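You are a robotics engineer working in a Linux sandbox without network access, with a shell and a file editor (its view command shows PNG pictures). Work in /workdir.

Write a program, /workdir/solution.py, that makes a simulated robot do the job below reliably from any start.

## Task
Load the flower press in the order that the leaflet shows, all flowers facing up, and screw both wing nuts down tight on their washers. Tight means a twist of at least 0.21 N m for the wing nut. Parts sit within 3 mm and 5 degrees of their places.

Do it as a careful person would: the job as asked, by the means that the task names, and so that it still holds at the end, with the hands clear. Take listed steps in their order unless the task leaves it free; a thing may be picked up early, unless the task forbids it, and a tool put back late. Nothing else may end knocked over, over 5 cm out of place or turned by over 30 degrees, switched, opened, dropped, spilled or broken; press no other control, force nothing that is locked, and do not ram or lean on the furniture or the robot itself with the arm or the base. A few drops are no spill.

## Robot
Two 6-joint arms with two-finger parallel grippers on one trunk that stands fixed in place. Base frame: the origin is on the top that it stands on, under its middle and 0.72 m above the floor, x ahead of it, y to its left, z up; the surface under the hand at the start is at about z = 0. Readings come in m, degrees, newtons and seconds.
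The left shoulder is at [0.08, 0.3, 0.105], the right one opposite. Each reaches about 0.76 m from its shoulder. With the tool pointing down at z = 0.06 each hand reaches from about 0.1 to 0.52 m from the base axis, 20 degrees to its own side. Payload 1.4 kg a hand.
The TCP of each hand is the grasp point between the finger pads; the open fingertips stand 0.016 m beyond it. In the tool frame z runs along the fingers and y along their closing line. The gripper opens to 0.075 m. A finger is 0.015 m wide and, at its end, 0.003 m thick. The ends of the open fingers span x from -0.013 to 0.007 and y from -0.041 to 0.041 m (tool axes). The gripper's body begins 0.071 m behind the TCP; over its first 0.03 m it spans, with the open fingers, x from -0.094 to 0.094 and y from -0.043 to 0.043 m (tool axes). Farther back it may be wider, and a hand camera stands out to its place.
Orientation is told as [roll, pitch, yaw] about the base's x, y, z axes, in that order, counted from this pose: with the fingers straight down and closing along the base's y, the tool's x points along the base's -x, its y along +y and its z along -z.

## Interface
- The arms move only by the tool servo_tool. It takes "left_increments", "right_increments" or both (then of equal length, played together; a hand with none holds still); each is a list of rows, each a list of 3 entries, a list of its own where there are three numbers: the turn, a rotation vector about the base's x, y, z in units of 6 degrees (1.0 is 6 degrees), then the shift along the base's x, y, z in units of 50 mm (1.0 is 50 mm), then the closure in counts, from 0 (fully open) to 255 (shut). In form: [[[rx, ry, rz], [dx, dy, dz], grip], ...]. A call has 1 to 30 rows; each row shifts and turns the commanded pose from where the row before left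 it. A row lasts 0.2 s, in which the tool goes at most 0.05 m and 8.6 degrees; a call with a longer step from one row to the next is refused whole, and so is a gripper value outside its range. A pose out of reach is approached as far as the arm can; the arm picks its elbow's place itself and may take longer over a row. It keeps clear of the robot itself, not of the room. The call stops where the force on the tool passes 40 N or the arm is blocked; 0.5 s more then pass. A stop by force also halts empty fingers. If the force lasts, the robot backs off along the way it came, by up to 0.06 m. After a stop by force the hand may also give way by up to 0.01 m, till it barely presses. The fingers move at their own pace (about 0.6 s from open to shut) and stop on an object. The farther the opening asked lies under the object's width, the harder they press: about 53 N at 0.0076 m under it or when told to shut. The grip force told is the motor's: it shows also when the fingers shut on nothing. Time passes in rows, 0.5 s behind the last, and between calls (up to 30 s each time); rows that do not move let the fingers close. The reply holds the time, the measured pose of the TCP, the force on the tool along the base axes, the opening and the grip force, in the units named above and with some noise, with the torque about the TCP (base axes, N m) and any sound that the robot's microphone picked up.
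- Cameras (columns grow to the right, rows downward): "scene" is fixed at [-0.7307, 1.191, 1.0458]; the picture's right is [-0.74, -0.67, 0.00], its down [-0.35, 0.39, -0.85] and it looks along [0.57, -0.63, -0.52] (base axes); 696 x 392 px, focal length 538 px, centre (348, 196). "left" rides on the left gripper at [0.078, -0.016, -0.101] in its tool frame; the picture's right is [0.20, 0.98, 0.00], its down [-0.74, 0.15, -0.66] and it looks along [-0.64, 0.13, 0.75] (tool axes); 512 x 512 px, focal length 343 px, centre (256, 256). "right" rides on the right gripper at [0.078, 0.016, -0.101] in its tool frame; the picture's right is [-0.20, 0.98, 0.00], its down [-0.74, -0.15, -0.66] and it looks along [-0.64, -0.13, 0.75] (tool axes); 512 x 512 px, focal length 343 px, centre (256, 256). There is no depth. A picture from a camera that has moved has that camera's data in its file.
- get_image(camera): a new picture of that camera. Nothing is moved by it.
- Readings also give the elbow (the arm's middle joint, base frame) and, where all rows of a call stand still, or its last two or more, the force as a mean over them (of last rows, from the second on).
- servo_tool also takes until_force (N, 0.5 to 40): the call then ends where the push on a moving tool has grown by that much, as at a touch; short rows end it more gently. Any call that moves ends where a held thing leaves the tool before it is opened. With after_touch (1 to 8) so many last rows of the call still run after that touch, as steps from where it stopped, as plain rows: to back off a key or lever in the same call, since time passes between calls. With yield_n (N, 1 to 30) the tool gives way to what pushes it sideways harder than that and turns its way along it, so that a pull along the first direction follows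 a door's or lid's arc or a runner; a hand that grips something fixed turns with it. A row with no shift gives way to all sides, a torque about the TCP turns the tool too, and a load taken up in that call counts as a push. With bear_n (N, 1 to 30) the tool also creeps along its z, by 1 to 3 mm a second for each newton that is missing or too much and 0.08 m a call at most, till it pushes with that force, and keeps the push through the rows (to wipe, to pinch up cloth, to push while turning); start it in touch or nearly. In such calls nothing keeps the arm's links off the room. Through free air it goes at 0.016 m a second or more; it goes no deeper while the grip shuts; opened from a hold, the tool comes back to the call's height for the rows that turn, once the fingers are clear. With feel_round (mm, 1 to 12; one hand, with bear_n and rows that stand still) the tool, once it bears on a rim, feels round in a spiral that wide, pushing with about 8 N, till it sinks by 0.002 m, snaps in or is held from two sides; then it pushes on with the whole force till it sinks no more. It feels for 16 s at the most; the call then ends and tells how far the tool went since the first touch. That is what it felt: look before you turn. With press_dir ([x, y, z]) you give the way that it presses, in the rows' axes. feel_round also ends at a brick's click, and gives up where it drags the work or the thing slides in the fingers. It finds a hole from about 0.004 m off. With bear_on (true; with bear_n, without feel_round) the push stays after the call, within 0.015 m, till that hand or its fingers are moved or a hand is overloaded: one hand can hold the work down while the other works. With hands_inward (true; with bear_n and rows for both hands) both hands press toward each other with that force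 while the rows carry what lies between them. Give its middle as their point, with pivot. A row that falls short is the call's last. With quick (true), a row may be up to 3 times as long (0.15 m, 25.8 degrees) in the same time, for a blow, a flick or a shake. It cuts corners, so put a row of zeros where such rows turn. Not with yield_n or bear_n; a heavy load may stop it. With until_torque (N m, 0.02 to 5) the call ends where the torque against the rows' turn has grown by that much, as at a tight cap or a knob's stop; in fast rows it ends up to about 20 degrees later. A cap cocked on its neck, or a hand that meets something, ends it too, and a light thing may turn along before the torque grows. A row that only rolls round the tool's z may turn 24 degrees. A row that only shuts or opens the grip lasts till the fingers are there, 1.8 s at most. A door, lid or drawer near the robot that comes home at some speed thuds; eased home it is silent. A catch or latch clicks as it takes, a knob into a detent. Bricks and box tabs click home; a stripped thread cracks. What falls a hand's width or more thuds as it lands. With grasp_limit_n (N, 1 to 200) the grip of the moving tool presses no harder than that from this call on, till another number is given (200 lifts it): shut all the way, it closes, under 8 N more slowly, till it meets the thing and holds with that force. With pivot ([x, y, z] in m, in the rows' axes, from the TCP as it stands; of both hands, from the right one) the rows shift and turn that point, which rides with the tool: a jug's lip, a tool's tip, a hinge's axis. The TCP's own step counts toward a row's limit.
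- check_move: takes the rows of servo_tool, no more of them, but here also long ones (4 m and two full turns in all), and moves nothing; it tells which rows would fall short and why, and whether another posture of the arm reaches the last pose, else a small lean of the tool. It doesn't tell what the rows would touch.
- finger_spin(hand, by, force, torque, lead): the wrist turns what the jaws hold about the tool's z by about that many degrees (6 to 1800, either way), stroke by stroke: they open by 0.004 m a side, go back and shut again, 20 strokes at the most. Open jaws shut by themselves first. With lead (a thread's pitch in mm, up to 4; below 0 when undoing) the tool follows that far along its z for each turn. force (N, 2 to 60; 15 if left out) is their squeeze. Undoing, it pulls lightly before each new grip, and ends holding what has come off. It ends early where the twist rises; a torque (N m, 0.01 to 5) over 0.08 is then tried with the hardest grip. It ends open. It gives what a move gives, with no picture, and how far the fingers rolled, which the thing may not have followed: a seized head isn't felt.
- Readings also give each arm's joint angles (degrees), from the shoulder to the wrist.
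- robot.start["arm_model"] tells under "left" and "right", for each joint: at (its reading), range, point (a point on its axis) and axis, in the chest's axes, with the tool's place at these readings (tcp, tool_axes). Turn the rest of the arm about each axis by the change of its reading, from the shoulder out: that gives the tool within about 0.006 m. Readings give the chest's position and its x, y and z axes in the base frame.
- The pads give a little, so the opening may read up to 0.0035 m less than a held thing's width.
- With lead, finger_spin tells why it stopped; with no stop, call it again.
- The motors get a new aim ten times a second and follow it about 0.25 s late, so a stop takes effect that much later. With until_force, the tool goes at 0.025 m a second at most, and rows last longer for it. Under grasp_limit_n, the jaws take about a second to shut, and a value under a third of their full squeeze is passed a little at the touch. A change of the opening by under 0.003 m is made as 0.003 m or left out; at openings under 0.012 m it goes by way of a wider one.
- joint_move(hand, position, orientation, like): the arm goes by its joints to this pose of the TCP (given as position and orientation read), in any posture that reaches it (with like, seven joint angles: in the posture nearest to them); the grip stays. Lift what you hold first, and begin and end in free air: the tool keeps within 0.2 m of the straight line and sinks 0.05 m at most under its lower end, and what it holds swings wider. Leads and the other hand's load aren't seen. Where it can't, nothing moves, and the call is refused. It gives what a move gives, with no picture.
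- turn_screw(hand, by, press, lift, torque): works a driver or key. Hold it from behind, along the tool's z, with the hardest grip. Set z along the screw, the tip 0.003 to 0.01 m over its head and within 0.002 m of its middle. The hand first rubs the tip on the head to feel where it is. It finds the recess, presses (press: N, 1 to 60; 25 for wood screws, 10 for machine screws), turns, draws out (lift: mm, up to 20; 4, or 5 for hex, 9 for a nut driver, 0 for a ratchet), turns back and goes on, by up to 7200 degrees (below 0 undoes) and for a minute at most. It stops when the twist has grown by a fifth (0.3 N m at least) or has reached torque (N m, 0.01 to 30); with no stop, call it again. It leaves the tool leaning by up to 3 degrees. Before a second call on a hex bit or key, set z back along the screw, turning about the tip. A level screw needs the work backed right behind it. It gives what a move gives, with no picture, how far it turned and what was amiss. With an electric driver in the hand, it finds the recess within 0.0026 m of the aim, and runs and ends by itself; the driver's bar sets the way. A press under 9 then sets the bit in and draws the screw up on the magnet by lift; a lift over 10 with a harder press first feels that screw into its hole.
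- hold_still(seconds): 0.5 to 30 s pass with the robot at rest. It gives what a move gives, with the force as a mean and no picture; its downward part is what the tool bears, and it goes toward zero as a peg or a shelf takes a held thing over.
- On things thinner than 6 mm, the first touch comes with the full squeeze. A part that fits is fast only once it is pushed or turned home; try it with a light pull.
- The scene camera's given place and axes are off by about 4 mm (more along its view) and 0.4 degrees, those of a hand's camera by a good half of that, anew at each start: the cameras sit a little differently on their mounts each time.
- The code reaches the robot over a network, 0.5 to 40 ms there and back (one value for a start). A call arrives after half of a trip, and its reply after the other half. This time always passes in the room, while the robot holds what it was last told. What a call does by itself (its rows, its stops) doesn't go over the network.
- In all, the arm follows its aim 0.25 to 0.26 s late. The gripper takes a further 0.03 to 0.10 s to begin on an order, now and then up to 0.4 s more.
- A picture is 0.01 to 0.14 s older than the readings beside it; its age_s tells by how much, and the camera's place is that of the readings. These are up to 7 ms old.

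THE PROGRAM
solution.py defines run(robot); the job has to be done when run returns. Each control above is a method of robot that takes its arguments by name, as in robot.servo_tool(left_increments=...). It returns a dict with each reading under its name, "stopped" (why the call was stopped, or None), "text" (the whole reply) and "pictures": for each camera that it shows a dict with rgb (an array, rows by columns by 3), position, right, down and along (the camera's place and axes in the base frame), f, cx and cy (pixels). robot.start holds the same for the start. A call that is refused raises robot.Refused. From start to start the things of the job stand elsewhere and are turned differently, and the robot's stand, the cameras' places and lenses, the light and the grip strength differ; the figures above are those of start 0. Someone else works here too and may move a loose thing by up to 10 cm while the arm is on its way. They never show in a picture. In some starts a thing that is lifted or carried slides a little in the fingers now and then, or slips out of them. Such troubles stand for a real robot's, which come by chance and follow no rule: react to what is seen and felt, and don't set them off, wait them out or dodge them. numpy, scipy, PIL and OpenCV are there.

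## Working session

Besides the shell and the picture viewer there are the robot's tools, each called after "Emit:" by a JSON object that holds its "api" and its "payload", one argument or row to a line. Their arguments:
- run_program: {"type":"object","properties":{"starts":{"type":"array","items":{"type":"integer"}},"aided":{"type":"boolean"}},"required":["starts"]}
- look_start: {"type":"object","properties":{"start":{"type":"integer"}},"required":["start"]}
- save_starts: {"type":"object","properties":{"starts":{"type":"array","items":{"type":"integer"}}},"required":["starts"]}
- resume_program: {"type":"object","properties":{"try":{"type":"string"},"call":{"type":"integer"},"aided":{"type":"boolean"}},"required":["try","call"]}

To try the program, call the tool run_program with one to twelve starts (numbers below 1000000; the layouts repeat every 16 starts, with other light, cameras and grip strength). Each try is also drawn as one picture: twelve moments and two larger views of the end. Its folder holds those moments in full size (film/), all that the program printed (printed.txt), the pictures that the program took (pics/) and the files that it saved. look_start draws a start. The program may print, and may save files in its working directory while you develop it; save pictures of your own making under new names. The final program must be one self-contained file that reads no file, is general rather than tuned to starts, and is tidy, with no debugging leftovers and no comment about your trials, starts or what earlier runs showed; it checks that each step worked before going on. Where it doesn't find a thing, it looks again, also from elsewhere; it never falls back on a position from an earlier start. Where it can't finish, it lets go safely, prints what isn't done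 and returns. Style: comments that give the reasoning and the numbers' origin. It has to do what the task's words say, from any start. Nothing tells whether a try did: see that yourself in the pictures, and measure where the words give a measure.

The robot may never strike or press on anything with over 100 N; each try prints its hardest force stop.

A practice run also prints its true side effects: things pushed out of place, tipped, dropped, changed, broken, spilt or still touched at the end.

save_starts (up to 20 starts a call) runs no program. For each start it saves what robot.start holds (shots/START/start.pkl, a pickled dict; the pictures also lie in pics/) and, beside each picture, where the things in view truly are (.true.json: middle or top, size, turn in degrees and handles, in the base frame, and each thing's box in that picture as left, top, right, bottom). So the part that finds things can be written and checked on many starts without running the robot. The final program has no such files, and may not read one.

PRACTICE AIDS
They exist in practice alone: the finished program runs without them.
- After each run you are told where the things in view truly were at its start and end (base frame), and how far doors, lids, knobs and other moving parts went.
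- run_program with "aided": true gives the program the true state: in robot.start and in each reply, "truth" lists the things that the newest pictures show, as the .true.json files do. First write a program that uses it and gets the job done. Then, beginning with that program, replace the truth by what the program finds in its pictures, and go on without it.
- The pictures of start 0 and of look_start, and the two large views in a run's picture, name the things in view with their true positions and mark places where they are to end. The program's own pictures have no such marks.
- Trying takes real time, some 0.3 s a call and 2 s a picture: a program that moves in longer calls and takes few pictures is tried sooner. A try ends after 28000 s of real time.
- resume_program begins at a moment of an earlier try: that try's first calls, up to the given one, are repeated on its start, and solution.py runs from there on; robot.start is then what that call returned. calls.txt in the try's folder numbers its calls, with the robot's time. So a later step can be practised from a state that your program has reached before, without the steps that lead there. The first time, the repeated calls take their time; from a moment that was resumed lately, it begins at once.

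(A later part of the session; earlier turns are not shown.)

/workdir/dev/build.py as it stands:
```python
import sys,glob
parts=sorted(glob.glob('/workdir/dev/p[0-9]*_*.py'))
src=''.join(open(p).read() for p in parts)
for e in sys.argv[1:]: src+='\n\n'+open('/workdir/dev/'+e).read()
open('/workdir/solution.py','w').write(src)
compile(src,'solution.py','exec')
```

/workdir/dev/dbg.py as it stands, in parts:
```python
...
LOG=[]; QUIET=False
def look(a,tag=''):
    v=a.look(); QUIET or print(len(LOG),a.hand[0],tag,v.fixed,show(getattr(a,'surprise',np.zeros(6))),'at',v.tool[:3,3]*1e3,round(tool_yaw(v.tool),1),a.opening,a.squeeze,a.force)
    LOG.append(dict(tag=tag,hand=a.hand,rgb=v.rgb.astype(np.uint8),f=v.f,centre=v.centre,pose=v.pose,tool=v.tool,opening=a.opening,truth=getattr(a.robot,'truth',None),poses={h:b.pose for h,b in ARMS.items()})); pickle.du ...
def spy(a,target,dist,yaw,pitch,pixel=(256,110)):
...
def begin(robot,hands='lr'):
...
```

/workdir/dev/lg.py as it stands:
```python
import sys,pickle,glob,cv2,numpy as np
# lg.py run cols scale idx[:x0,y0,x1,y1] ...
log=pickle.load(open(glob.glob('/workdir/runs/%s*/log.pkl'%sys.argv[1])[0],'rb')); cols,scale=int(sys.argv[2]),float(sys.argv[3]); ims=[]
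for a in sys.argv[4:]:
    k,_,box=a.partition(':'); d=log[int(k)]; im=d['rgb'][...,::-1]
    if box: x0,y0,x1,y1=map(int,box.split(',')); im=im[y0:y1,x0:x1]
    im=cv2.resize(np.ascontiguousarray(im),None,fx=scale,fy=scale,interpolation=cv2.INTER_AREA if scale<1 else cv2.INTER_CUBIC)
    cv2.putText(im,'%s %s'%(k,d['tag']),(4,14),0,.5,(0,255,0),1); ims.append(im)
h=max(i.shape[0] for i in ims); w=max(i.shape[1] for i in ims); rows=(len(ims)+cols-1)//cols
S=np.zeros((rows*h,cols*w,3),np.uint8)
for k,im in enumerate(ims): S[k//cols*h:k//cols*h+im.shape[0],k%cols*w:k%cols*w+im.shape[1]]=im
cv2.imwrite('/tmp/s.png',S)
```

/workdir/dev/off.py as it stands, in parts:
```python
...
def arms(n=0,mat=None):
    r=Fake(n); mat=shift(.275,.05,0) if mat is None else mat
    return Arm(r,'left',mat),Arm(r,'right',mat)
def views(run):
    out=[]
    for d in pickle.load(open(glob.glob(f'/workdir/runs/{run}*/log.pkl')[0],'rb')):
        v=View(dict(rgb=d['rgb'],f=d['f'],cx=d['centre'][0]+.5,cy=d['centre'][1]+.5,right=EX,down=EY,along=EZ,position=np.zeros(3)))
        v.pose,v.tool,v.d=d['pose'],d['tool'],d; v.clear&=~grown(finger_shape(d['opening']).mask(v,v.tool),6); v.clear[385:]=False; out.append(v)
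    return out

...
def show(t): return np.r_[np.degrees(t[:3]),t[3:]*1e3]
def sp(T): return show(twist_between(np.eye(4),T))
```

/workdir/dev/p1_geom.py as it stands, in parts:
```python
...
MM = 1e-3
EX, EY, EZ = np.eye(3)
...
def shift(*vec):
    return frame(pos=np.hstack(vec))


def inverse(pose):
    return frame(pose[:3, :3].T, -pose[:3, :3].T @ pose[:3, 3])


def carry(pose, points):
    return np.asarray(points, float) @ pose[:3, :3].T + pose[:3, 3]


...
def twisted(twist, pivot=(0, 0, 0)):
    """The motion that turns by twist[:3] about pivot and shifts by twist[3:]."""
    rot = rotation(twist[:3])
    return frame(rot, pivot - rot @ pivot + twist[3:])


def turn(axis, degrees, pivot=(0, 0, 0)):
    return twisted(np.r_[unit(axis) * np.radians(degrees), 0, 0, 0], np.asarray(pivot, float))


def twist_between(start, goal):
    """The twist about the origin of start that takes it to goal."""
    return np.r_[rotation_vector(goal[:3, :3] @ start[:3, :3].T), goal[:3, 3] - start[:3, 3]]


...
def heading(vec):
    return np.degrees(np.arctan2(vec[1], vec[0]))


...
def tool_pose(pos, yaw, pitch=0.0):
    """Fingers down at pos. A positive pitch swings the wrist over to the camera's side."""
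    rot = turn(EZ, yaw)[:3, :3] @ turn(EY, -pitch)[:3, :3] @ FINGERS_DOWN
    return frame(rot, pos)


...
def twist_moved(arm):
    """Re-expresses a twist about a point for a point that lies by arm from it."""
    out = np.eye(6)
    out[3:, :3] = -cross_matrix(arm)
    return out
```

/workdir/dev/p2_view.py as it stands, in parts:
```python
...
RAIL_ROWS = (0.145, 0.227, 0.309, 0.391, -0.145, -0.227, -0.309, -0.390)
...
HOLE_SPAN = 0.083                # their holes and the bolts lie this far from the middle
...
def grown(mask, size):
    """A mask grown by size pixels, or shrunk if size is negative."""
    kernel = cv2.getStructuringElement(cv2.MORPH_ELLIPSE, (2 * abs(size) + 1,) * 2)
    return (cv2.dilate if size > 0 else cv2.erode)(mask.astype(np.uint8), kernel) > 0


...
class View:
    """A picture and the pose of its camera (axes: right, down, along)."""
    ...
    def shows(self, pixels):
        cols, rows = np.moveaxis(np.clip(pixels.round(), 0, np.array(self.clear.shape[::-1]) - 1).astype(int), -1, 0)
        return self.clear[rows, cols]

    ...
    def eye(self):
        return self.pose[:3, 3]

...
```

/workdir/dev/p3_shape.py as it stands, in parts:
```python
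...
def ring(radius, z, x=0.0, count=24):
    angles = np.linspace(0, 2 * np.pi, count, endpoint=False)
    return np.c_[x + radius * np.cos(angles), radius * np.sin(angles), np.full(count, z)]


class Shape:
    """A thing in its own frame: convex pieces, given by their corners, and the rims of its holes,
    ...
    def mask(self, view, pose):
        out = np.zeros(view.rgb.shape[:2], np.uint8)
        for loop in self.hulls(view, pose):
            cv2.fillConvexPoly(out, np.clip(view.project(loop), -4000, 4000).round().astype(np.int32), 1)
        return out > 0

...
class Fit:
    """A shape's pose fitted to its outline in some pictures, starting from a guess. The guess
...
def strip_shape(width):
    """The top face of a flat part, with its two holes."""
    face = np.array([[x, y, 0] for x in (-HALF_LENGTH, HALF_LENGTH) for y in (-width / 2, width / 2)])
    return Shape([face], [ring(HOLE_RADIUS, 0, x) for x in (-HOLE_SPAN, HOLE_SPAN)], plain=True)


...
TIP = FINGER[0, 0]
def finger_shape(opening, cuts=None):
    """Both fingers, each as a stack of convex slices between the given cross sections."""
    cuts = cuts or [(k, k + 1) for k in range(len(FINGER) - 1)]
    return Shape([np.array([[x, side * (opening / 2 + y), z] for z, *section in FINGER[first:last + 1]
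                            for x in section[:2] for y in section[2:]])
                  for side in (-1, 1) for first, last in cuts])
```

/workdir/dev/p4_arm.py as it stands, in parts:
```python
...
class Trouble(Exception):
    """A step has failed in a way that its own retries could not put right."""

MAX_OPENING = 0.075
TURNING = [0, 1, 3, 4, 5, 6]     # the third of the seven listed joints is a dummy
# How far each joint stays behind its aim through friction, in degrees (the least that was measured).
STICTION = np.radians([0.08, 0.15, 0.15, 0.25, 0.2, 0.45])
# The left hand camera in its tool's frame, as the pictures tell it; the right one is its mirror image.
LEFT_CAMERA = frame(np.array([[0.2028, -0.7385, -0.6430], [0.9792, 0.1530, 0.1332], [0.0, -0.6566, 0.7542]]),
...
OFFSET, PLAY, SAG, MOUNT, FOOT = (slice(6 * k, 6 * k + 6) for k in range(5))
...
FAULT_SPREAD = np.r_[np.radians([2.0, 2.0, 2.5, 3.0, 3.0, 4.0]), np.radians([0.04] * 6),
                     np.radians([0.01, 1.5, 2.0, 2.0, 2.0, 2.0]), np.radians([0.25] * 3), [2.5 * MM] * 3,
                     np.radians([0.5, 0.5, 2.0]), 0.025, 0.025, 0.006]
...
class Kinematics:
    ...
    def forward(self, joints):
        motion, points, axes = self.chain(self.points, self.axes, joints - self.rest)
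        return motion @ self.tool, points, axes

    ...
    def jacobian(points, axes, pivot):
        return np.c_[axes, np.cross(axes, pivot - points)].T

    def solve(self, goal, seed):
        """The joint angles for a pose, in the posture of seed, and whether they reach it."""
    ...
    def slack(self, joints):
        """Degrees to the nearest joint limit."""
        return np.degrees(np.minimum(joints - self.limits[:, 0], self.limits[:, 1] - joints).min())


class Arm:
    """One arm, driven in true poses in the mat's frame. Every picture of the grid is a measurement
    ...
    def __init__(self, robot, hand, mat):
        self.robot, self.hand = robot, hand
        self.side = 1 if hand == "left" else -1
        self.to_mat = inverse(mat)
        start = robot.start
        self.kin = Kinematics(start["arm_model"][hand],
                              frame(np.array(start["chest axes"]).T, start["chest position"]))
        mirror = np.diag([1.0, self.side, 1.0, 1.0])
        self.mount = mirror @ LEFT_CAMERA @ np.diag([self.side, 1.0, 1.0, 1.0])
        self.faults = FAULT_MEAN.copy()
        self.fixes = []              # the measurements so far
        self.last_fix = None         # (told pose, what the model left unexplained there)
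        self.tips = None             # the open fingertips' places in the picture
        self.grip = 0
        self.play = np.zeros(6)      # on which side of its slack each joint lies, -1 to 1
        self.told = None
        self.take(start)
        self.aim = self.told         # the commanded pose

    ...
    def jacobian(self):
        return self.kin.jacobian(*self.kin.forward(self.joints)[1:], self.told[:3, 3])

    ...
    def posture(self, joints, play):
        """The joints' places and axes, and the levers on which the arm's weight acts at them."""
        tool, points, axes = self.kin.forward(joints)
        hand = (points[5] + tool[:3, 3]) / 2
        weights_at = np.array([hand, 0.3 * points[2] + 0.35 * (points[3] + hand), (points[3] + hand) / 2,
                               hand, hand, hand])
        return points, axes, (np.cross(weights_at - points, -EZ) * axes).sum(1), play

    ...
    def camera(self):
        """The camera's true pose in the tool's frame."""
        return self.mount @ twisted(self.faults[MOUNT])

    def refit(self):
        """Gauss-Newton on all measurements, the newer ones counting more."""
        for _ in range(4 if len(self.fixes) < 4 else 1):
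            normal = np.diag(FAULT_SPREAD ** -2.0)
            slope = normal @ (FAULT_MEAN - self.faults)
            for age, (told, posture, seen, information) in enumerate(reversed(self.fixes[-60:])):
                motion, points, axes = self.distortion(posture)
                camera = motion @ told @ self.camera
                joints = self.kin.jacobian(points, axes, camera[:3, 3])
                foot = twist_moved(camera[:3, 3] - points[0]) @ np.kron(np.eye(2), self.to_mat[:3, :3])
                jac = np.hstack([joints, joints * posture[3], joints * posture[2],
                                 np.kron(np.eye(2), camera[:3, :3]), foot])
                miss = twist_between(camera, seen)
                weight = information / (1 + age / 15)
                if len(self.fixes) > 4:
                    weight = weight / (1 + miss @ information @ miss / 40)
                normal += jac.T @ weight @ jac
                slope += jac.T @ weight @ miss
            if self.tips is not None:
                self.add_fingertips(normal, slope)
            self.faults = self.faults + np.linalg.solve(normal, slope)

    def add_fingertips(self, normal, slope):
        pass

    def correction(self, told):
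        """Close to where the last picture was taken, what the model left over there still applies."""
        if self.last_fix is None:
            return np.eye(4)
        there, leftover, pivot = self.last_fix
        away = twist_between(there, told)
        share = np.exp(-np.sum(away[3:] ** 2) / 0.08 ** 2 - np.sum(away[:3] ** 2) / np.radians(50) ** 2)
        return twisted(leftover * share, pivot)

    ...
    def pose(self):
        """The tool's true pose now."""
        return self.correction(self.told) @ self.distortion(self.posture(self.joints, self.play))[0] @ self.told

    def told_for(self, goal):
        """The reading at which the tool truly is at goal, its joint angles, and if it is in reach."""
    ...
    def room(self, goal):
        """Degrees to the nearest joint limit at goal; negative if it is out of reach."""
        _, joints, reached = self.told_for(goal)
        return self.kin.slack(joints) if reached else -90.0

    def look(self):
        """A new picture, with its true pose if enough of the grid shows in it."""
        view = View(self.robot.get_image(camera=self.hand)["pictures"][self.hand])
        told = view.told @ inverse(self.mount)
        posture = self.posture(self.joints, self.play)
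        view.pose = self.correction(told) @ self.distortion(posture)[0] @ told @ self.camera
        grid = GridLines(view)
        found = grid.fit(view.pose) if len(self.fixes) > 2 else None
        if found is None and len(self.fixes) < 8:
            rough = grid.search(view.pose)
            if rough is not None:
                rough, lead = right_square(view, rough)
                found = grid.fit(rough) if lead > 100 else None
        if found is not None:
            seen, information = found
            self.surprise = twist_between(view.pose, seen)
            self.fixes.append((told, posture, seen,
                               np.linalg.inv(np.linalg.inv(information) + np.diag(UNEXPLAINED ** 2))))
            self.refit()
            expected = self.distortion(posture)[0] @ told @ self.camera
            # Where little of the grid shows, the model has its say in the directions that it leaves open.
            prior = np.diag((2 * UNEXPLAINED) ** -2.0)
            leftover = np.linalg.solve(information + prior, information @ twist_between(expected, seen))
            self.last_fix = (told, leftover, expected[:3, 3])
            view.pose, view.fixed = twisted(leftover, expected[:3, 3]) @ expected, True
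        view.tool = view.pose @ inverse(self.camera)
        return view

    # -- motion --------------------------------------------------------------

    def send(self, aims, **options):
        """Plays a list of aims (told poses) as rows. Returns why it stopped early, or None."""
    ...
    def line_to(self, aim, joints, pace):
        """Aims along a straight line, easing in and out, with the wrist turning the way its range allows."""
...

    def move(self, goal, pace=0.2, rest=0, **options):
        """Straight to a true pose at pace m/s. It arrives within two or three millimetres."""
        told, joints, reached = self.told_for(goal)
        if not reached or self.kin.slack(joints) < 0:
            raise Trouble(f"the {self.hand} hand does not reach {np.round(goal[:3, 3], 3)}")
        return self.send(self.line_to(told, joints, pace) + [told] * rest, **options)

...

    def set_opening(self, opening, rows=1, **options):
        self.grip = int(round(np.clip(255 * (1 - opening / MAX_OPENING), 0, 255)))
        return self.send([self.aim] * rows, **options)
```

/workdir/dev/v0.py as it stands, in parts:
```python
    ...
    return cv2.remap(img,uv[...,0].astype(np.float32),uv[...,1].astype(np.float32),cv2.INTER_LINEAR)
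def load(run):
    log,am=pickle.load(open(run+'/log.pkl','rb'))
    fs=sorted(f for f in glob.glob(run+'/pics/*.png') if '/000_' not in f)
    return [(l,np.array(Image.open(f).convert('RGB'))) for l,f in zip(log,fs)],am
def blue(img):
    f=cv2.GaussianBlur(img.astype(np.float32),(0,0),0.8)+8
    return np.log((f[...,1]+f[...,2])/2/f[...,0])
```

View /tmp/s.png

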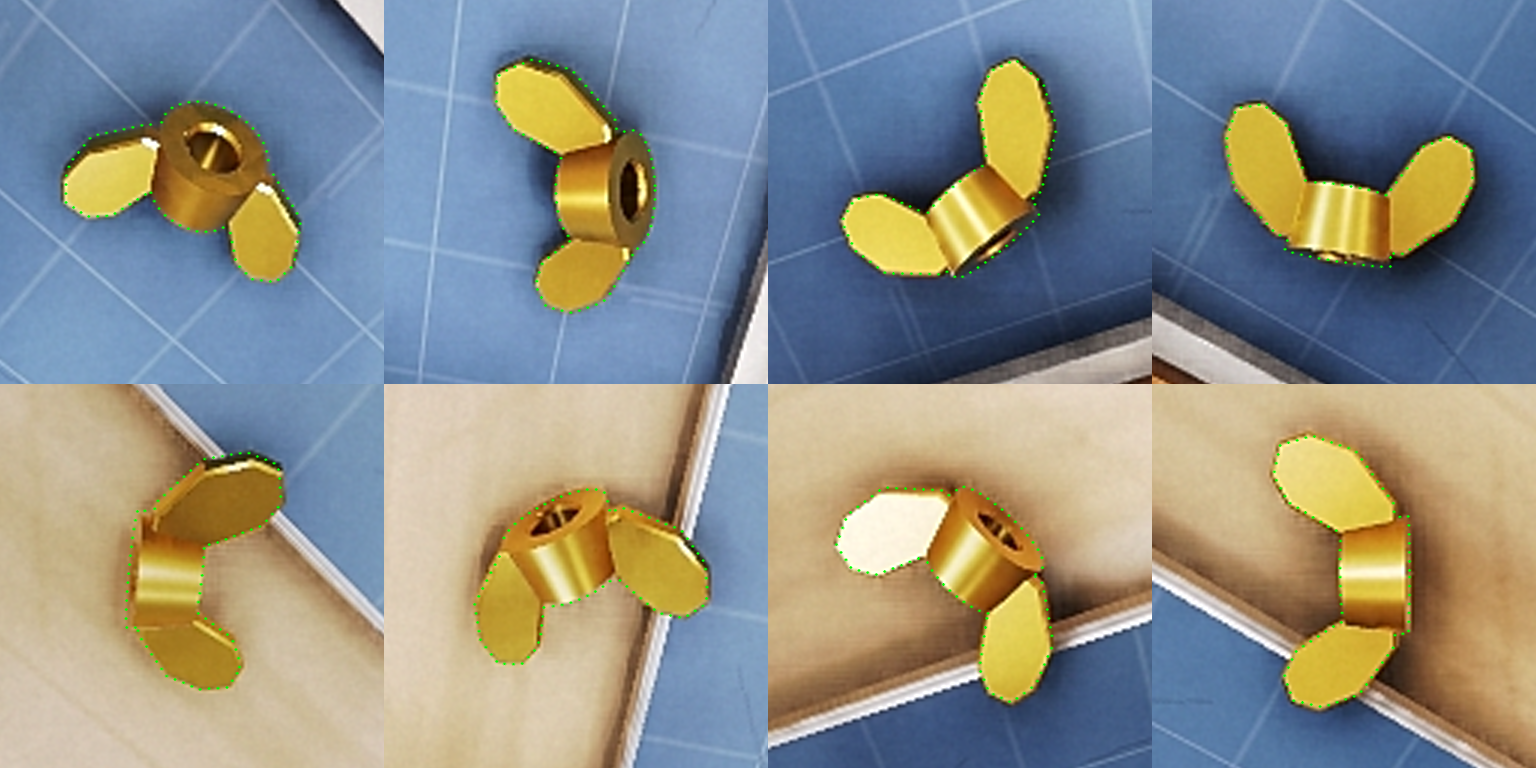

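```bash
cd /workdir/dev
python3 - <<'E'
s=open('p4_arm.py').read()
def rep(a,b):
    global s
    assert s.count(a)==1,a
    s=s.replace(a,b)
def between(a,b,new):
    global s
    i=s.index(a); j=s.index(b,i) if b else len(s)
    s=s[:i]+new+s[j:]
between('# How far each joint stays','# The left hand camera','''# How far each joint usually stays behind its aim through friction, in degrees.
STICTION = np.radians([0.12, 0.3, 0.3, 0.3, 0.25, 0.6])
''')
rep("np.radians([0.25] * 3), [2.5 * MM] * 3,","np.radians([0.25] * 3), [0.05 * MM] * 3,")
rep("        self.tips = None             # the open fingertips' places in the picture\n","""        self.seen_mount = self.mount # the mount as the fingertips in the pictures show it
        self.tip_views = []
        self.leads = np.array([-STICTION, STICTION])   # aim less reading, going down and going up
""")
rep("        return self.mount @ twisted(self.faults[MOUNT])","        return twisted(self.faults[MOUNT], TIP * EZ) @ self.seen_mount")
rep("""                jac = np.hstack([joints, joints * posture[3], joints * posture[2],
                                 np.kron(np.eye(2), camera[:3, :3]), foot])
""","""                tool = motion @ told
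                mount = twist_moved(camera[:3, 3] - carry(tool, TIP * EZ)) @ np.kron(np.eye(2), tool[:3, :3])
                jac = np.hstack([joints, joints * posture[3], joints * posture[2], mount, foot])
""")
rep("""            if self.tips is not None:
                self.add_fingertips(normal, slope)
""","")
between("    def add_fingertips","    def correction",'''    def find_fingertips(self, picture):
        """The camera sits up to 5 mm off its told place. The open fingertips in its pictures show
        where; several pictures are used, since a dark background can hide a dark finger."""
        view = View(picture)
        view.pose = self.mount
        self.tip_views.append(view)
        tips, best = finger_shape(self.opening, [(0, 2)]), None
        for guess in [shift(x, 0, z) for x in (-2.5 * MM, 2.5 * MM) for z in (-2.5 * MM, 2.5 * MM)]:
            fit = Fit(tips, guess, self.tip_views, [0, 0, 0.3] + [4 * MM] * 3, (8, 5, 3, 2, 1.5, 1.5),
                      ignore=lambda points, *_: points[:, 2] < points[:, 2].max() - 8 * MM)
            best = fit if best is None or fit.support > best.support else best
        self.seen_mount = inverse(best.pose) @ self.mount

''')
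rep('''        view = View(self.robot.get_image(camera=self.hand)["pictures"][self.hand])
''','''        picture = self.robot.get_image(camera=self.hand)["pictures"][self.hand]
        if len(self.tip_views) < 5 and self.opening > MAX_OPENING - MM:
            self.find_fingertips(picture)
        view = View(picture)
''')
rep('''        view.tool = view.pose @ inverse(self.camera)
''','''        view.tool = view.pose @ inverse(self.camera)
        view.clear &= ~grown(finger_shape(self.opening).mask(view, view.tool), 3)
        view.clear[BODY_ROW:] = False
''')
rep("MAX_OPENING = 0.075\n","MAX_OPENING = 0.075\nBODY_ROW = 385                   # from this row on, a hand's camera sees the gripper's body\n")
between("    def move(self","    def set_opening",'''    def move(self, goal, pace=0.2, rest=1, learn=0.3, **options):
        """Straight to a true pose at pace m/s. Each joint is aimed past its goal by what it has lately
        stayed behind, which brings the hand within a millimetre or two."""
        told, joints, reached = self.told_for(goal)
        if not reached or self.kin.slack(joints) < 0:
            raise Trouble(f"the {self.hand} hand does not reach {np.round(goal[:3, 3], 3)}")
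        jac = self.kin.jacobian(*self.kin.forward(joints)[1:], told[:3, 3])
        wanted = joints - self.joints
        if np.abs(wanted).max() < np.radians(3):
            wanted = np.linalg.solve(jac, twist_between(self.told, told))
        moving, way, index = np.abs(wanted) > 0.2 * STICTION, (wanted > 0).astype(int), np.arange(6)
        lead = np.where(moving, self.leads[way, index], self.leads.mean(0))
        aim = twisted(jac @ lead, told[:3, 3]) @ told
        stopped = self.send(self.line_to(aim, joints, pace) + [aim] * rest, **options)
        if rest and not stopped:
            short = np.linalg.solve(jac, twist_between(self.told, told))
            self.leads[way, index] += learn * moving * np.clip(short, -2 * STICTION, 2 * STICTION)
        return stopped

    def settle(self, goal, points=TIP * EZ, level=0.5 * MM, height=0.8 * MM, tries=12):
        """Friction scatters every move by about 0.7 mm, so try again until the given points of the
        tool are within level of their goal sideways and within height of it vertically."""
        for attempt in range(tries + 1):
            off = np.atleast_2d(carry(self.pose, points) - carry(goal, points))
            miss = max(np.linalg.norm(off[:, :2], axis=1).max() / level, np.abs(off[:, 2]).max() / height)
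            if miss < 1 + 0.05 * attempt or attempt == tries:
                print('   settle', attempt, round(miss, 2))
                return miss
            self.move(goal, 0.05, learn=0.4)

''')
open('p4_arm.py','w').write(s)
s=open('p3_shape.py').read()
s+='''

def upright_prism(radius, *heights):
    return np.vstack([ring(radius, z, count=32) for z in heights])


# The wing nut: origin in the middle of its seating face, z along its bore, x along its wings.
WING = np.array([[5, 1.8], [8.4, 1.7], [14.5, 6.7], [16.2, 11.7], [15.3, 15.6], [12.1, 16.7], [9, 15],
                 [5.5, 9.2]]) * MM
WING_TIP = WING[3]
NUT = Shape([np.vstack([ring(6.9 * MM, 0), ring(5.7 * MM, 8.3 * MM)])]
            + [np.array([[side * x, y, z] for x, z in WING for y in (-1.3 * MM, 1.3 * MM)]) for side in (-1, 1)])
WASHER_THICKNESS = 1.6 * MM
WASHER = Shape([ring(9.05 * MM, 0, count=32)], [ring(3.45 * MM, 0)], plain=False)   # its top face
BOLT_TIP = Shape([ring(2.05 * MM, 0)])
BOLT_TOP, BASE_TOP = 0.059, 0.018
'''
open('p3_shape.py','w').write(s)
s=open('dbg.py').read()
s=s.replace("pickle.dump(LOG,open('log.pkl','wb')); return v","pickle.dump(LOG[-1],LOGF); LOGF.flush(); LOG[-1]=0; return v").replace("LOG=[];","LOG=[]; LOGF=open('log.pkl','wb');")
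s=s.replace("v=a.look();","v=REAL_LOOK(a);").replace("LOG=[];","REAL_LOOK=Arm.look\nLOG=[];")
s=s.replace("rgb=v.rgb.astype(np.uint8)","rgb=cv2.imencode('.png',v.rgb.astype(np.uint8))[1],fixed=v.fixed")
s+="\nArm.look=look\ndef sp(T): return show(twist_between(np.eye(4),T))\n"
open('dbg.py','w').write(s)
s=open('off.py').read()
s=s.replace('''def views(run):
    out=[]
    for d in pickle.load(open(glob.glob(f'/workdir/runs/{run}*/log.pkl')[0],'rb')):
''','''def load(run):
    f=open(glob.glob(f'/workdir/runs/{run}*/log.pkl')[0],'rb'); out=[]
    try:
        while 1: out.append(pickle.load(f))
    except (EOFError,pickle.UnpicklingError): pass
    return out[0] if isinstance(out[0],list) else out
def pic(d): return d['rgb'] if d['rgb'].ndim==3 else cv2.imdecode(d['rgb'],1)
def views(run,idx=None):
    out=[]; log=load(run)
    for d in (log if idx is None else [log[k] for k in idx]):
''').replace("rgb=d['rgb'],f","rgb=pic(d),f")
open('off.py','w').write(s)
s=open('lg.py').read()
s=s.replace("log=pickle.load(open(glob.glob('/workdir/runs/%s*/log.pkl'%sys.argv[1])[0],'rb'));","exec(open('/workdir/dev/off.py').read()); log=load(sys.argv[1]);").replace("d['rgb'][","pic(d)[")
open('lg.py','w').write(s)
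E
cat > e6.py <<'E'
QUIET=True
CARRY=0.095
GRIP_OFFSET=.02
class Strip:
    def __init__(s,name,pose,thick,width,force): s.name,s.pose,s.thick,s.width,s.force=name,pose,thick,width,force; s.shape=strip_shape(width)
def pick(arm,st):
    def grasp():
        yaw=heading(st.pose[:3,0]); p=carry(st.pose,[-GRIP_OFFSET,0,0]); return tool_pose([p[0],p[1],p[2]-min(st.thick+.003,.009)+TIP],yaw)
    arm.grip=int(255*(1-.066/.075))
    g=grasp(); arm.move(shift(0,0,CARRY-g[2,3])@g,rest=0)
    arm.move(shift(0,0,.02)@g,.1); v=arm.look('hover')
    f=Fit(st.shape,st.pose,[v],[2,2,3,.004,.004,.003]); print(st.name,'found',sp(f.pose),round(f.support,2)); st.pose=f.pose
    g=grasp(); arm.move(g,.05); arm.settle(g,level=.001,height=.0008)
    arm.set_opening(0,grasp_limit_n=st.force)
    H=inverse(arm.pose)@st.pose
    arm.move(shift(0,0,CARRY-g[2,3])@g,.1); v=arm.look('lifted')
    f=Fit(st.shape,v.tool@H,[v],[2,3,3,.003,.003,.003]); print('  lifted',sp(inverse(v.tool@H)@f.pose),round(f.support,2),arm.opening,arm.squeeze)
    return inverse(v.tool)@f.pose
def track(arm,st,H,tag):
    v=arm.look(tag); f=Fit(st.shape,v.tool@H,[v],[2,3,3,.003,.003,.003]); print('  ',tag,sp(f.pose)[3:],'slip',sp(inverse(v.tool@H)@f.pose),round(f.support,2),v.fixed)
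    return inverse(v.tool)@f.pose
def lay(arm,st,H,pose):
    g=pose@inverse(H); arm.move(shift(0,0,CARRY-g[2,3])@g,rest=0); arm.move(shift(0,0,.008)@g,.1); H=track(arm,st,H,'lay')
    g=shift(0,0,.0005)@pose@inverse(H); arm.move(g,.03); arm.settle(g,level=.001)
    arm.set_opening(.066); arm.move(shift(0,0,CARRY-g[2,3])@g,.1,rest=0); st.pose=pose
def thread(arm,st,H,press,top):
    at=lambda z: shift(0,0,z+st.thick)@press
    holes=np.array([[HOLE_SPAN,0,0],[-HOLE_SPAN,0,0]])
    g=at(BOLT_TOP)@inverse(H); arm.move(shift(0,0,CARRY-g[2,3])@g,rest=0); arm.move(shift(0,0,.005)@g,.1)
    H=track(arm,st,H,'over')
    g=at(BOLT_TOP+.002)@inverse(H); arm.settle(g,carry(H,holes),.0006,.0012)
    arm.move(at(BOLT_TOP-.004)@inverse(H),.02); H=track(arm,st,H,'entered')
    tipdepth=(TIP-H[2,3])-st.thick
    g=at(top+max(tipdepth,0)+.0008)@inverse(H); arm.move(g,.05); H=track(arm,st,H,'down')
    arm.set_opening(.066); arm.move(shift(0,0,CARRY-g[2,3])@g,.1); v=arm.look('placed')
    f=Fit(st.shape,at(top),[v],[2,2,3,.003,.003,.003]); print('  placed',sp(f.pose),round(f.support,2),'expected',top+st.thick,'t',arm.reply['time_s'])
    return top+st.thick
def park(arm):
    T=arm.to_mat@turn(EZ,arm.side*45,arm.kin.points[0])@arm.kin.tool; arm.move(T,rest=0)
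def run(robot):
    robot,L,R=begin(robot,'l'); print(sp(L.seen_mount@inverse(L.mount)))
    cards=[Strip('card',shift(0,y,.019),.004,.054,8) for y in RAIL_ROWS[:4]]
    purple,pink,yellow=[Strip(n,shift(0,y,.017),.002,.054,5) for n,y in zip(('purple','pink','yellow'),RAIL_ROWS[4:7])]
    lid=Strip('lid',shift(0,-.39,.025),.010,.056,25)
    press=turn(EZ,-90); top=BASE_TOP; park(R)
    top=thread(L,cards[0],pick(L,cards[0]),press,top)
    lay(L,purple,pick(L,purple),shift(0,.145,.017)); park(L)
    for p,y,pi in [((-.05,-.3,.13),0,0),((-.04,-.2,.12),45,0),((0,-.15,.12),90,0),((-.06,-.15,.11),30,15)]:
        R.move(tool_pose(p,y,pi),rest=1); look(R)
    for st in (pink,cards[1],yellow,cards[2],purple,cards[3],lid):
        if st in (pink,yellow,lid):
            park(L); lay(R,st,pick(R,st),shift(0,-.145,.015+st.thick)); park(R)
        top=thread(L,st,pick(L,st),press,top)
E
python3 build.py dbg.py e6.py
```

```text
(no output)
```

Emit:
{"api": "run_program", "payload": {
  "starts": [14]
}}

```text
start 14: the program crashed; ended at 2 s after 2 calls; force stops 0; side effects: none; picture: runs/014_start14/film.png
truly, at the start (base frame, m): corrugated card pad middle [0.275, 0.195, 0.017], turned 0.0 degrees; flower blotter middle [0.275, -0.177, 0.016], turned 0.0 degrees; corrugated card pad middle [0.275, 0.277, 0.017], turned 0.0 degrees; flower blotter middle [0.275, -0.259, 0.016], turned 0.0 degrees; corrugated card pad middle [0.275, 0.359, 0.017], turned 0.0 degrees; flower blotter middle [0.275, -0.095, 0.016], turned 0.0 degrees; corrugated card pad middle [0.275, 0.441, 0.017], turned 0.0 degrees; flower press lid middle [0.275, -0.34, 0.02], turned 0.0 degrees; wing nut middle [0.213, 0.103, 0.011], turned -68.0 degrees; wing nut middle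 [0.144, 0.09, 0.006], turned 32.0 degrees; flower press base middle [0.275, 0.05, 0.033], turned -90.0 degrees; project board middle [0.275, 0.05, 0.008], turned -90.0 degrees; leaflet middle [0.518, 0.072, 0.273], turned -91.0 degrees; yellow t-shirt middle [0.14, 0.64, 0.032], its own corners (two of the hem, then the upper outer ends) [[0.144, 0.561, 0.001], [0.141, 0.633, 0.001], [0.244, 0.679, 0.001], [0.065, 0.579, 0.001]], the middle of its top edge [0.165, 0.734, 0.002], 21% lying open; gift tag rack middle [0.715, -0.26, 0.147], turned 90.0 degrees; round gift tag middle [0.715, -0.332, 0.154], turned 90.0 degrees
truly, at the end (base frame, m): corrugated card pad middle [0.275, 0.195, 0.017], turned 0.0 degrees; flower blotter middle [0.275, -0.177, 0.016], turned 0.0 degrees; corrugated card pad middle [0.275, 0.277, 0.017], turned 0.0 degrees; flower blotter middle [0.275, -0.259, 0.016], turned 0.0 degrees; corrugated card pad middle [0.275, 0.359, 0.017], turned 0.0 degrees; flower blotter middle [0.275, -0.095, 0.016], turned 0.0 degrees; corrugated card pad middle [0.275, 0.441, 0.017], turned 0.0 degrees; flower press lid middle [0.275, -0.34, 0.02], turned 0.0 degrees; wing nut middle [0.213, 0.103, 0.011], turned -68.0 degrees; wing nut middle [0.144, 0.09, 0.006], turned 32.0 degrees; flower press base middle [0.275, 0.05, 0.033], turned -90.0 degrees; project board middle [0.275, 0.05, 0.008], turned -90.0 degrees; leaflet middle [0.518, 0.072, 0.273], turned -91.0 degrees; yellow t-shirt middle [0.14, 0.64, 0.032], its own corners (two of the hem, then the upper outer ends) [[0.144, 0.561, 0.001], [0.141, 0.633, 0.001], [0.244, 0.679, 0.001], [0.065, 0.579, 0.001]], the middle of its top edge [0.165, 0.734, 0.002], 21% lying open; gift tag rack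 middle [0.715, -0.26, 0.147], turned 90.0 degrees; round gift tag middle [0.715, -0.332, 0.154], turned 90.0 degrees
Traceback (most recent call last):
  File "solution.py", line 861, in run
    robot,L,R=begin(robot,'l'); print(sp(L.seen_mount@inverse(L.mount)))
              ~~~~~^^^^^^^^^^^
  File "solution.py", line 807, in begin
    L.move(tool_pose(p,y,pi),rest=1); look(L)
                                      ~~~~^^^
  File "solution.py", line 795, in look
    LOG.append(dict(tag=tag,hand=a.hand,rgb=cv2.imencode('.png',v.rgb.astype(np.uint8))[1],fixed=v.fixed,f=v.f,centre=v.centre,pose=v.pose,tool=v.tool,opening=a.opening,truth=getattr(a.robot,'truth',None),poses={h:b.pose for h,b in ARMS.items()})); pickle.dump(LOG[-1],LOGF); LOGF.flush(); LOG[-1]=0; return v
                                                                                                                                                                                                                                                         ~~~~~~~~~~~^^^^^^^^^^^^^^
AttributeError: Can't get local object 'Spy.__getattr__.<locals>.call'
```

```bash
cd /workdir/dev; sed -i "s/s.n=0$/s.n=0; s.truth=None/" dbg.py; python3 build.py dbg.py e6.py; python3 -m pyflakes ../solution.py 2>&1 | head
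```

```text
python3.13: No module named pyflakes
```

Emit:
{"api": "run_program", "payload": {
  "starts": [14]
}}

```text
start 14: the program crashed; ended at 40 s after 32 calls; force stops 0; side effects: none; picture: runs/015_start14/film.png
truly, at the start (base frame, m): corrugated card pad middle [0.275, 0.195, 0.017], turned 0.0 degrees; flower blotter middle [0.275, -0.177, 0.016], turned 0.0 degrees; corrugated card pad middle [0.275, 0.277, 0.017], turned 0.0 degrees; flower blotter middle [0.275, -0.259, 0.016], turned 0.0 degrees; corrugated card pad middle [0.275, 0.359, 0.017], turned 0.0 degrees; flower blotter middle [0.275, -0.095, 0.016], turned 0.0 degrees; corrugated card pad middle [0.275, 0.441, 0.017], turned 0.0 degrees; flower press lid middle [0.275, -0.34, 0.02], turned 0.0 degrees; wing nut middle [0.213, 0.103, 0.011], turned -68.0 degrees; wing nut middle [0.144, 0.09, 0.006], turned 32.0 degrees; flower press base middle [0.275, 0.05, 0.033], turned -90.0 degrees; project board middle [0.275, 0.05, 0.008], turned -90.0 degrees; leaflet middle [0.518, 0.072, 0.273], turned -91.0 degrees; yellow t-shirt middle [0.14, 0.64, 0.032], its own corners (two of the hem, then the upper outer ends) [[0.144, 0.561, 0.001], [0.141, 0.633, 0.001], [0.244, 0.679, 0.001], [0.065, 0.579, 0.001]], the middle of its top edge [0.165, 0.734, 0.002], 21% lying open; gift tag rack middle [0.715, -0.26, 0.147], turned 90.0 degrees; round gift tag middle [0.715, -0.332, 0.154], turned 90.0 degrees
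truly, at the end (base frame, m): corrugated card pad middle [0.275, 0.051, 0.02], turned -90.0 degrees; flower blotter middle [0.275, -0.177, 0.016], turned 0.0 degrees; corrugated card pad middle [0.275, 0.277, 0.017], turned 0.0 degrees; flower blotter middle [0.275, -0.259, 0.016], turned 0.0 degrees; corrugated card pad middle [0.275, 0.359, 0.017], turned 0.0 degrees; flower blotter middle [0.275, -0.095, 0.016], turned 0.0 degrees; corrugated card pad middle [0.275, 0.441, 0.017], turned 0.0 degrees; flower press lid middle [0.275, -0.34, 0.02], turned 0.0 degrees; washer middle [0.19, 0.025, 0.017], turned -90.0 degrees; washer middle [0.19, -0.025, 0.017], turned -90.0 degrees; wing nut middle [0.213, 0.103, 0.011], turned -68.0 degrees; wing nut middle [0.144, 0.09, 0.006], turned 32.0 degrees; flower press base middle [0.275, 0.05, 0.033], turned -90.0 degrees; project board middle [0.275, 0.05, 0.008], turned -90.0 degrees; leaflet middle [0.518, 0.072, 0.273], turned -91.0 degrees
[ 0.    0.   -0.33 -0.91  0.05  3.37]
card found [  0.04  -0.53   0.07  -0.14 145.01  18.74] 0.78
   settle 1 0.6
  lifted [ 0.09 -0.11  0.43 -0.38 -0.45  0.05] 0.8 0.0538 6.9
   over [ 0.19  0.42 67.52] slip [ 0.16  0.08 -0.01 -0.04 -0.02  0.15] 0.77 True
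   settle 1 0.49
   entered [-0.45 -0.54 58.28] slip [ 0.15 -0.02 -0.01 -0.   -0.02 -0.04] 0.75 True
   down [-0.31  1.77 26.56] slip [ 0.07 -0.29 -0.03 -0.07 -0.03  0.09] 0.67 True
  placed [  0.35  -0.25 -89.79  -0.3    2.08  22.63] 0.7 expected 0.022 t 40.0
Traceback (most recent call last):
  File "solution.py", line 867, in run
    lay(L,purple,pick(L,purple),shift(0,.145,.017)); park(L)
                 ~~~~^^^^^^^^^^
  File "solution.py", line 830, in pick
    g=grasp(); arm.move(shift(0,0,CARRY-g[2,3])@g,rest=0)
               ~~~~~~~~^^^^^^^^^^^^^^^^^^^^^^^^^^^^^^^^^^
  File "solution.py", line 747, in move
    raise Trouble(f"the {self.hand} hand does not reach {np.round(goal[:3, 3], 3)}")
<run_path>.Trouble: the left hand does not reach [-0.02 -0.14  0.1 ]
```

```bash
cd /workdir/dev; python3 - <<'E'
exec(open('off.py').read())
L,R=arms()
print(L.kin.points,L.kin.axes)
for z in(.028,.045,.07,.095,.12):
  for pitch in (0,10,20):
    print(z,pitch,[round(L.room(tool_pose((-.02,y,z),0,pitch))) for y in (-.08,-.1,-.12,-.145,-.16,-.18,-.2,-.227)],np.degrees(L.told_for(tool_pose((-.02,-.145,z),0,pitch))[1]))
E
grep -A1 servo ../runs/015_start14/replies.txt | tail -2 | cut -c1-500
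```

```text
[[0.06 0.3  0.06]
 [0.08 0.3  0.1 ]
 [0.1  0.3  0.37]
 [0.35 0.3  0.37]
 [0.39 0.3  0.3 ]
 [0.35 0.3  0.26]] [[ 0.    0.   -1.  ]
 [ 0.01  1.    0.  ]
 [ 0.01  1.    0.  ]
 [ 0.01  1.    0.  ]
 [ 1.   -0.01  0.01]
 [-0.01  0.01  1.  ]]
0.028 0 [25, 23, 20, 16, 13, 8, -6, -90] [58.76 46.1  62.04 71.81 89.04 58.72]
0.028 10 [33, 30, 28, 24, 21, 17, 11, -90] [61.98 40.32 70.85 63.93 98.03 61.64]
0.028 20 [39, 37, 35, 31, 29, 25, 20, 10] [ 65.47  35.85  78.36  56.95 107.42  64.18]
0.045 0 [22, 19, 17, 12, 9, 3, -90, -90] [58.73 45.87 58.58 75.5  89.04 58.7 ]
0.045 10 [29, 27, 24, 20, 18, 13, 6, -90] [61.95 39.87 67.72 67.51 98.03 61.61]
0.045 20 [36, 34, 31, 28, 25, 21, 16, 3] [ 65.44  35.21  75.48  60.46 107.41  64.15]
0.07 0 [16, 14, 11, 6, 3, -8, -90, -90] [58.69 46.18 52.35 81.51 89.05 58.65]
0.07 10 [24, 22, 19, 15, 12, 6, -6, -90] [61.91 39.73 62.27 73.09 98.02 61.57]
0.07 20 [30, 28, 26, 22, 20, 15, 9, -90] [ 65.39  34.73  70.56  65.84 107.41  64.1 ]
0.095 0 [11, 8, 5, 0, -6, -90, -90, -90] [58.65 47.61 44.06 88.36 89.05 58.61]
0.095 10 [18, 16, 13, 9, 5, -2, -90, -90] [61.86 40.36 55.52 79.29 98.02 61.52]
0.095 20 [25, 23, 20, 16, 14, 8, 0, -90] [ 65.34  34.87  64.65  71.59 107.4   64.05]
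0.12 0 [5, 2, -2, -9, -90, -90, -90, -90] [58.61 51.44 31.11 97.48 89.05 58.57]
0.12 10 [12, 10, 7, 2, -3, -90, -90, -90] [61.82 42.1  46.75 86.31 98.02 61.48]
0.12 20 [19, 17, 14, 10, 7, 0, -90, -90] [ 65.3   35.8   57.43  77.96 107.39  64.  ]
#31 servo_tool {'left_increments': ([-0.28, 0.16, -0.72, -1.24, 0.02, 64.46], 6, 31)}
   stopped=None time_s: 40.0 | left_position: [0.277, 0.077, 0.0952] | left_orientation: [-2.0, 2.4, -88.6] | left_force: [0.1, -1.3, -2.9] | left_wrist_torque: [-0.06, -0.04, 0.02] | left_gripper_width: 0.0658 | left_finger_force: 0.0 | left_joint angles: [50.7, 19.2, 0.0, 89.4, 74.6, 89.9, -37.9] | left_elbow: [0.128, 0.217, 0.3541] | right_position: [0.237, -0.4718, 0.1281] | right_orientation: [-0.3, 0.3, -46.1] | right_force: [-1.1, 1.5, -0.8] | right_wrist_torque: [-0.03, -0.06, 0.01] | ri
```

```bash
cd /workdir/dev
python3 - <<'E'
s=open('e6.py').read()
s=s.replace("p=carry(st.pose,[-GRIP_OFFSET,0,0]); return tool_pose([p[0],p[1],p[2]-min(st.thick+.003,.009)+TIP],yaw)","p=carry(st.pose,[-GRIP_OFFSET,0,0]); return tool_pose([p[0],p[1],p[2]-min(st.thick+.0025,.009)],yaw,15)@shift(0,0,-TIP)")
s=s.replace("GRIP_OFFSET=.02","GRIP_OFFSET=.018")
s=s.replace('''    tipdepth=(TIP-H[2,3])-st.thick
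    g=at(top+max(tipdepth,0)+.0008)@inverse(H); arm.move(g,.05); H=track(arm,st,H,'down')
''','''    tipdepth=-carry(inverse(H),[.0043,0,TIP])[2]-st.thick
    end=top+max(tipdepth,0)+.0005
    for z in np.linspace(BOLT_TOP-.004,end,int((BOLT_TOP-.004-end)/.012)+2)[1:]:
        g=at(z)@inverse(H); arm.move(g,.05)
    H=track(arm,st,H,'down')
''')
s=s.replace('''arm.move(shift(0,0,CARRY-g[2,3])@g,.1); v=arm.look('placed')''','''arm.move(shift(0,0,CARRY-g[2,3])@g,.1,rest=0); arm.move(tool_pose((0,.045,.1),-90,10)); v=arm.look('placed')''')
s=s.replace('''    return top+st.thick
''','''    top+=st.thick
    bolts=Shape([np.vstack([ring(.0029,top+.001,x),ring(.0029,BOLT_TOP-.0015,x),ring(.002,BOLT_TOP,x)]) for x in(-HOLE_SPAN,HOLE_SPAN)],[ring(.00205,BOLT_TOP,x) for x in(-HOLE_SPAN,HOLE_SPAN)])
    f=Fit(bolts,press,[v],[0,0,.5,.0015,.0015,0],(4,3,2,1.5),ignore=lambda p,px,v:~v.shows(px)|(p[:,2]<top+.0015)); print('  press',sp(f.pose),round(f.support,2)); press[:]=f.pose
    return top
''')
open('e6.py','w').write(s)
s=open('p4_arm.py').read()
s=s.replace("print('   settle', attempt, round(miss, 2))","print('s%d' % attempt, end=' ')")
open('p4_arm.py','w').write(s)
E
python3 build.py dbg.py e6.py
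```

```text
(no output)
```

Emit:
{"api": "run_program", "payload": {
  "starts": [14]
}}

```text
start 14: the program ran to its end; ended at 390 s after 328 calls; force stops 0; side effects: none; picture: runs/016_start14/film.png
truly, at the start (base frame, m): corrugated card pad middle [0.275, 0.195, 0.017], turned 0.0 degrees; flower blotter middle [0.275, -0.177, 0.016], turned 0.0 degrees; corrugated card pad middle [0.275, 0.277, 0.017], turned 0.0 degrees; flower blotter middle [0.275, -0.259, 0.016], turned 0.0 degrees; corrugated card pad middle [0.275, 0.359, 0.017], turned 0.0 degrees; flower blotter middle [0.275, -0.095, 0.016], turned 0.0 degrees; corrugated card pad middle [0.275, 0.441, 0.017], turned 0.0 degrees; flower press lid middle [0.275, -0.34, 0.02], turned 0.0 degrees; wing nut middle [0.213, 0.103, 0.011], turned -68.0 degrees; wing nut middle [0.144, 0.09, 0.006], turned 32.0 degrees; flower press base middle [0.275, 0.05, 0.033], turned -90.0 degrees; project board middle [0.275, 0.05, 0.008], turned -90.0 degrees; leaflet middle [0.518, 0.072, 0.273], turned -91.0 degrees; yellow t-shirt middle [0.14, 0.64, 0.032], its own corners (two of the hem, then the upper outer ends) [[0.144, 0.561, 0.001], [0.141, 0.633, 0.001], [0.244, 0.679, 0.001], [0.065, 0.579, 0.001]], the middle of its top edge [0.165, 0.734, 0.002], 21% lying open; gift tag rack middle [0.715, -0.26, 0.147], turned 90.0 degrees; round gift tag middle [0.715, -0.332, 0.154], turned 90.0 degrees
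truly, at the end (base frame, m): corrugated card pad middle [0.232, 0.031, 0.024], turned -97.0 degrees; flower blotter middle [0.276, 0.05, 0.019], turned -90.0 degrees; corrugated card pad middle [0.276, 0.052, 0.028], turned -90.0 degrees; flower blotter middle [0.196, 0.039, 0.021], turned -87.0 degrees; corrugated card pad middle [0.331, 0.057, 0.012], turned -89.0 degrees; flower press lid middle [0.281, -0.109, 0.02], turned 0.0 degrees; wing nut middle [0.144, 0.09, 0.006], turned 33.0 degrees; flower press base middle [0.275, 0.051, 0.033], turned -90.0 degrees; project board middle [0.275, 0.05, 0.008], turned -90.0 degrees; leaflet middle [0.518, 0.072, 0.273], turned -91.0 degrees
0.07 -0.02  0.02 -0.16  0.    0.01] 0.67 True
  placed [  0.24  -0.07 -90.01  -0.15   0.09  26.57] 0.72 expected 0.03 t 241.3
  press [ -0.    -0.   -89.94  -0.3    0.17   0.  ] 0.69
card found [  0.17  -0.22   0.03  -0.44 309.22  19.37] 0.76
s0   lifted [-0.22  0.08 -0.13 -0.52  0.03 -0.09] 0.78 0.0538 5.9
   over [-0.56 -1.45 67.26] slip [-0.03 -0.01 -0.02 -0.01  0.02  0.02] 0.76 True
s4    entered [-0.04 -0.18 60.35] slip [ 0.05 -0.    0.01 -0.03 -0.01  0.04] 0.71 True
   down [ 0.23 -0.35 38.67] slip [-0.11 -0.   -0.02 -0.    0.   -0.02] 0.61 True
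  placed [  0.24  -0.06 -89.94   0.11  -0.54  30.43] 0.68 expected 0.034 t 266.6
  press [ -0.    -0.   -89.91  -0.36  -0.03   0.  ] 0.68
purple found [  0.2   -1.69  -0.75 -17.87 145.89  21.18] 0.52
s2   lifted [ 0.52  2.7   0.18 -1.54 -0.71 -1.43] 0.2 0.0059 4.5
   over [ 1.43 -2.67 64.01] slip [-0.95 -0.39 -0.14  1.21 -0.26 -2.72] 0.41 True
s2    entered [ 0.67 -0.33 57.6 ] slip [ 3.03 -0.07 -0.15  0.03  0.43  0.08] 0.4 True
   down [-0.45 -1.11 34.35] slip [-5.46 -0.44 -0.06  0.13  0.85 -2.37] 0.5 True
  placed [  0.13   0.04 -90.45  -0.61  -0.69  30.26] 0.48 expected 0.036000000000000004 t 296.5
  press [ -0.    -0.   -89.92  -0.39  -0.12   0.  ] 0.7
card found [  0.29  -0.37   0.17  -0.45 391.12  19.27] 0.72
s1   lifted [-0.32 -0.02 -0.09 -0.56  0.35  0.05] 0.81 0.0538 7.0
   over [ 0.1   1.19 66.19] slip [ 0.06 -0.02 -0.02 -0.01 -0.    0.01] 0.74 True
s1    entered [ 0.17 -1.59 63.71] slip [-0.17  0.26  0.03 -0.07  0.    1.78] 0.74 True
   down [-2.29 -1.65 47.97] slip [ 0.05  0.42  0.17 -0.06 -2.55  0.8 ] 0.16 True
  placed [  2.08  -0.75 -89.9   -2.08   1.59  38.29] 0.31 expected 0.04000000000000001 t 319.9
  press [ -0.    -0.   -89.92  -0.38  -0.08   0.  ] 0.17
lid found [   2.69   -0.89    0.1    -0.43 -390.41   24.46] 0.41
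s1   lifted [-3.42 -0.26  0.03  0.39 -0.52  0.58] 0.44 0.0555 21.8
   lay [   0.02 -147.15   30.51] slip [-0.11  1.9  -0.23  0.34 -0.28 -1.95] 0.3 True
s5 lid found [  -0.61    1.39    1.2    -0.59 -143.7    25.74] 0.14
s12   lifted [-2.01 -1.29 -1.14  0.37 -0.21 -0.42] 0.13 0.0 41.8
   over [ 1.37 -0.41 66.16] slip [-0.41  1.5   2.24  1.86  1.9  -4.24] 0.06 True
s4    entered [ 1.89 -0.22 60.66] slip [-1.04  4.29  1.82 -0.21  2.16 -3.94] 0.05 True
   down [ 3.49 -1.97 47.46] slip [ 0.07  0.23  2.01  1.62  3.61 -2.03] 0.11 True
  placed [ -2.37  -2.75 -89.39   0.98  -1.73  48.01] 0.13 expected 0.05000000000000001 t 390.3
  press [ -0.    -0.   -89.87   0.16   0.22   0.  ] 0.64
```

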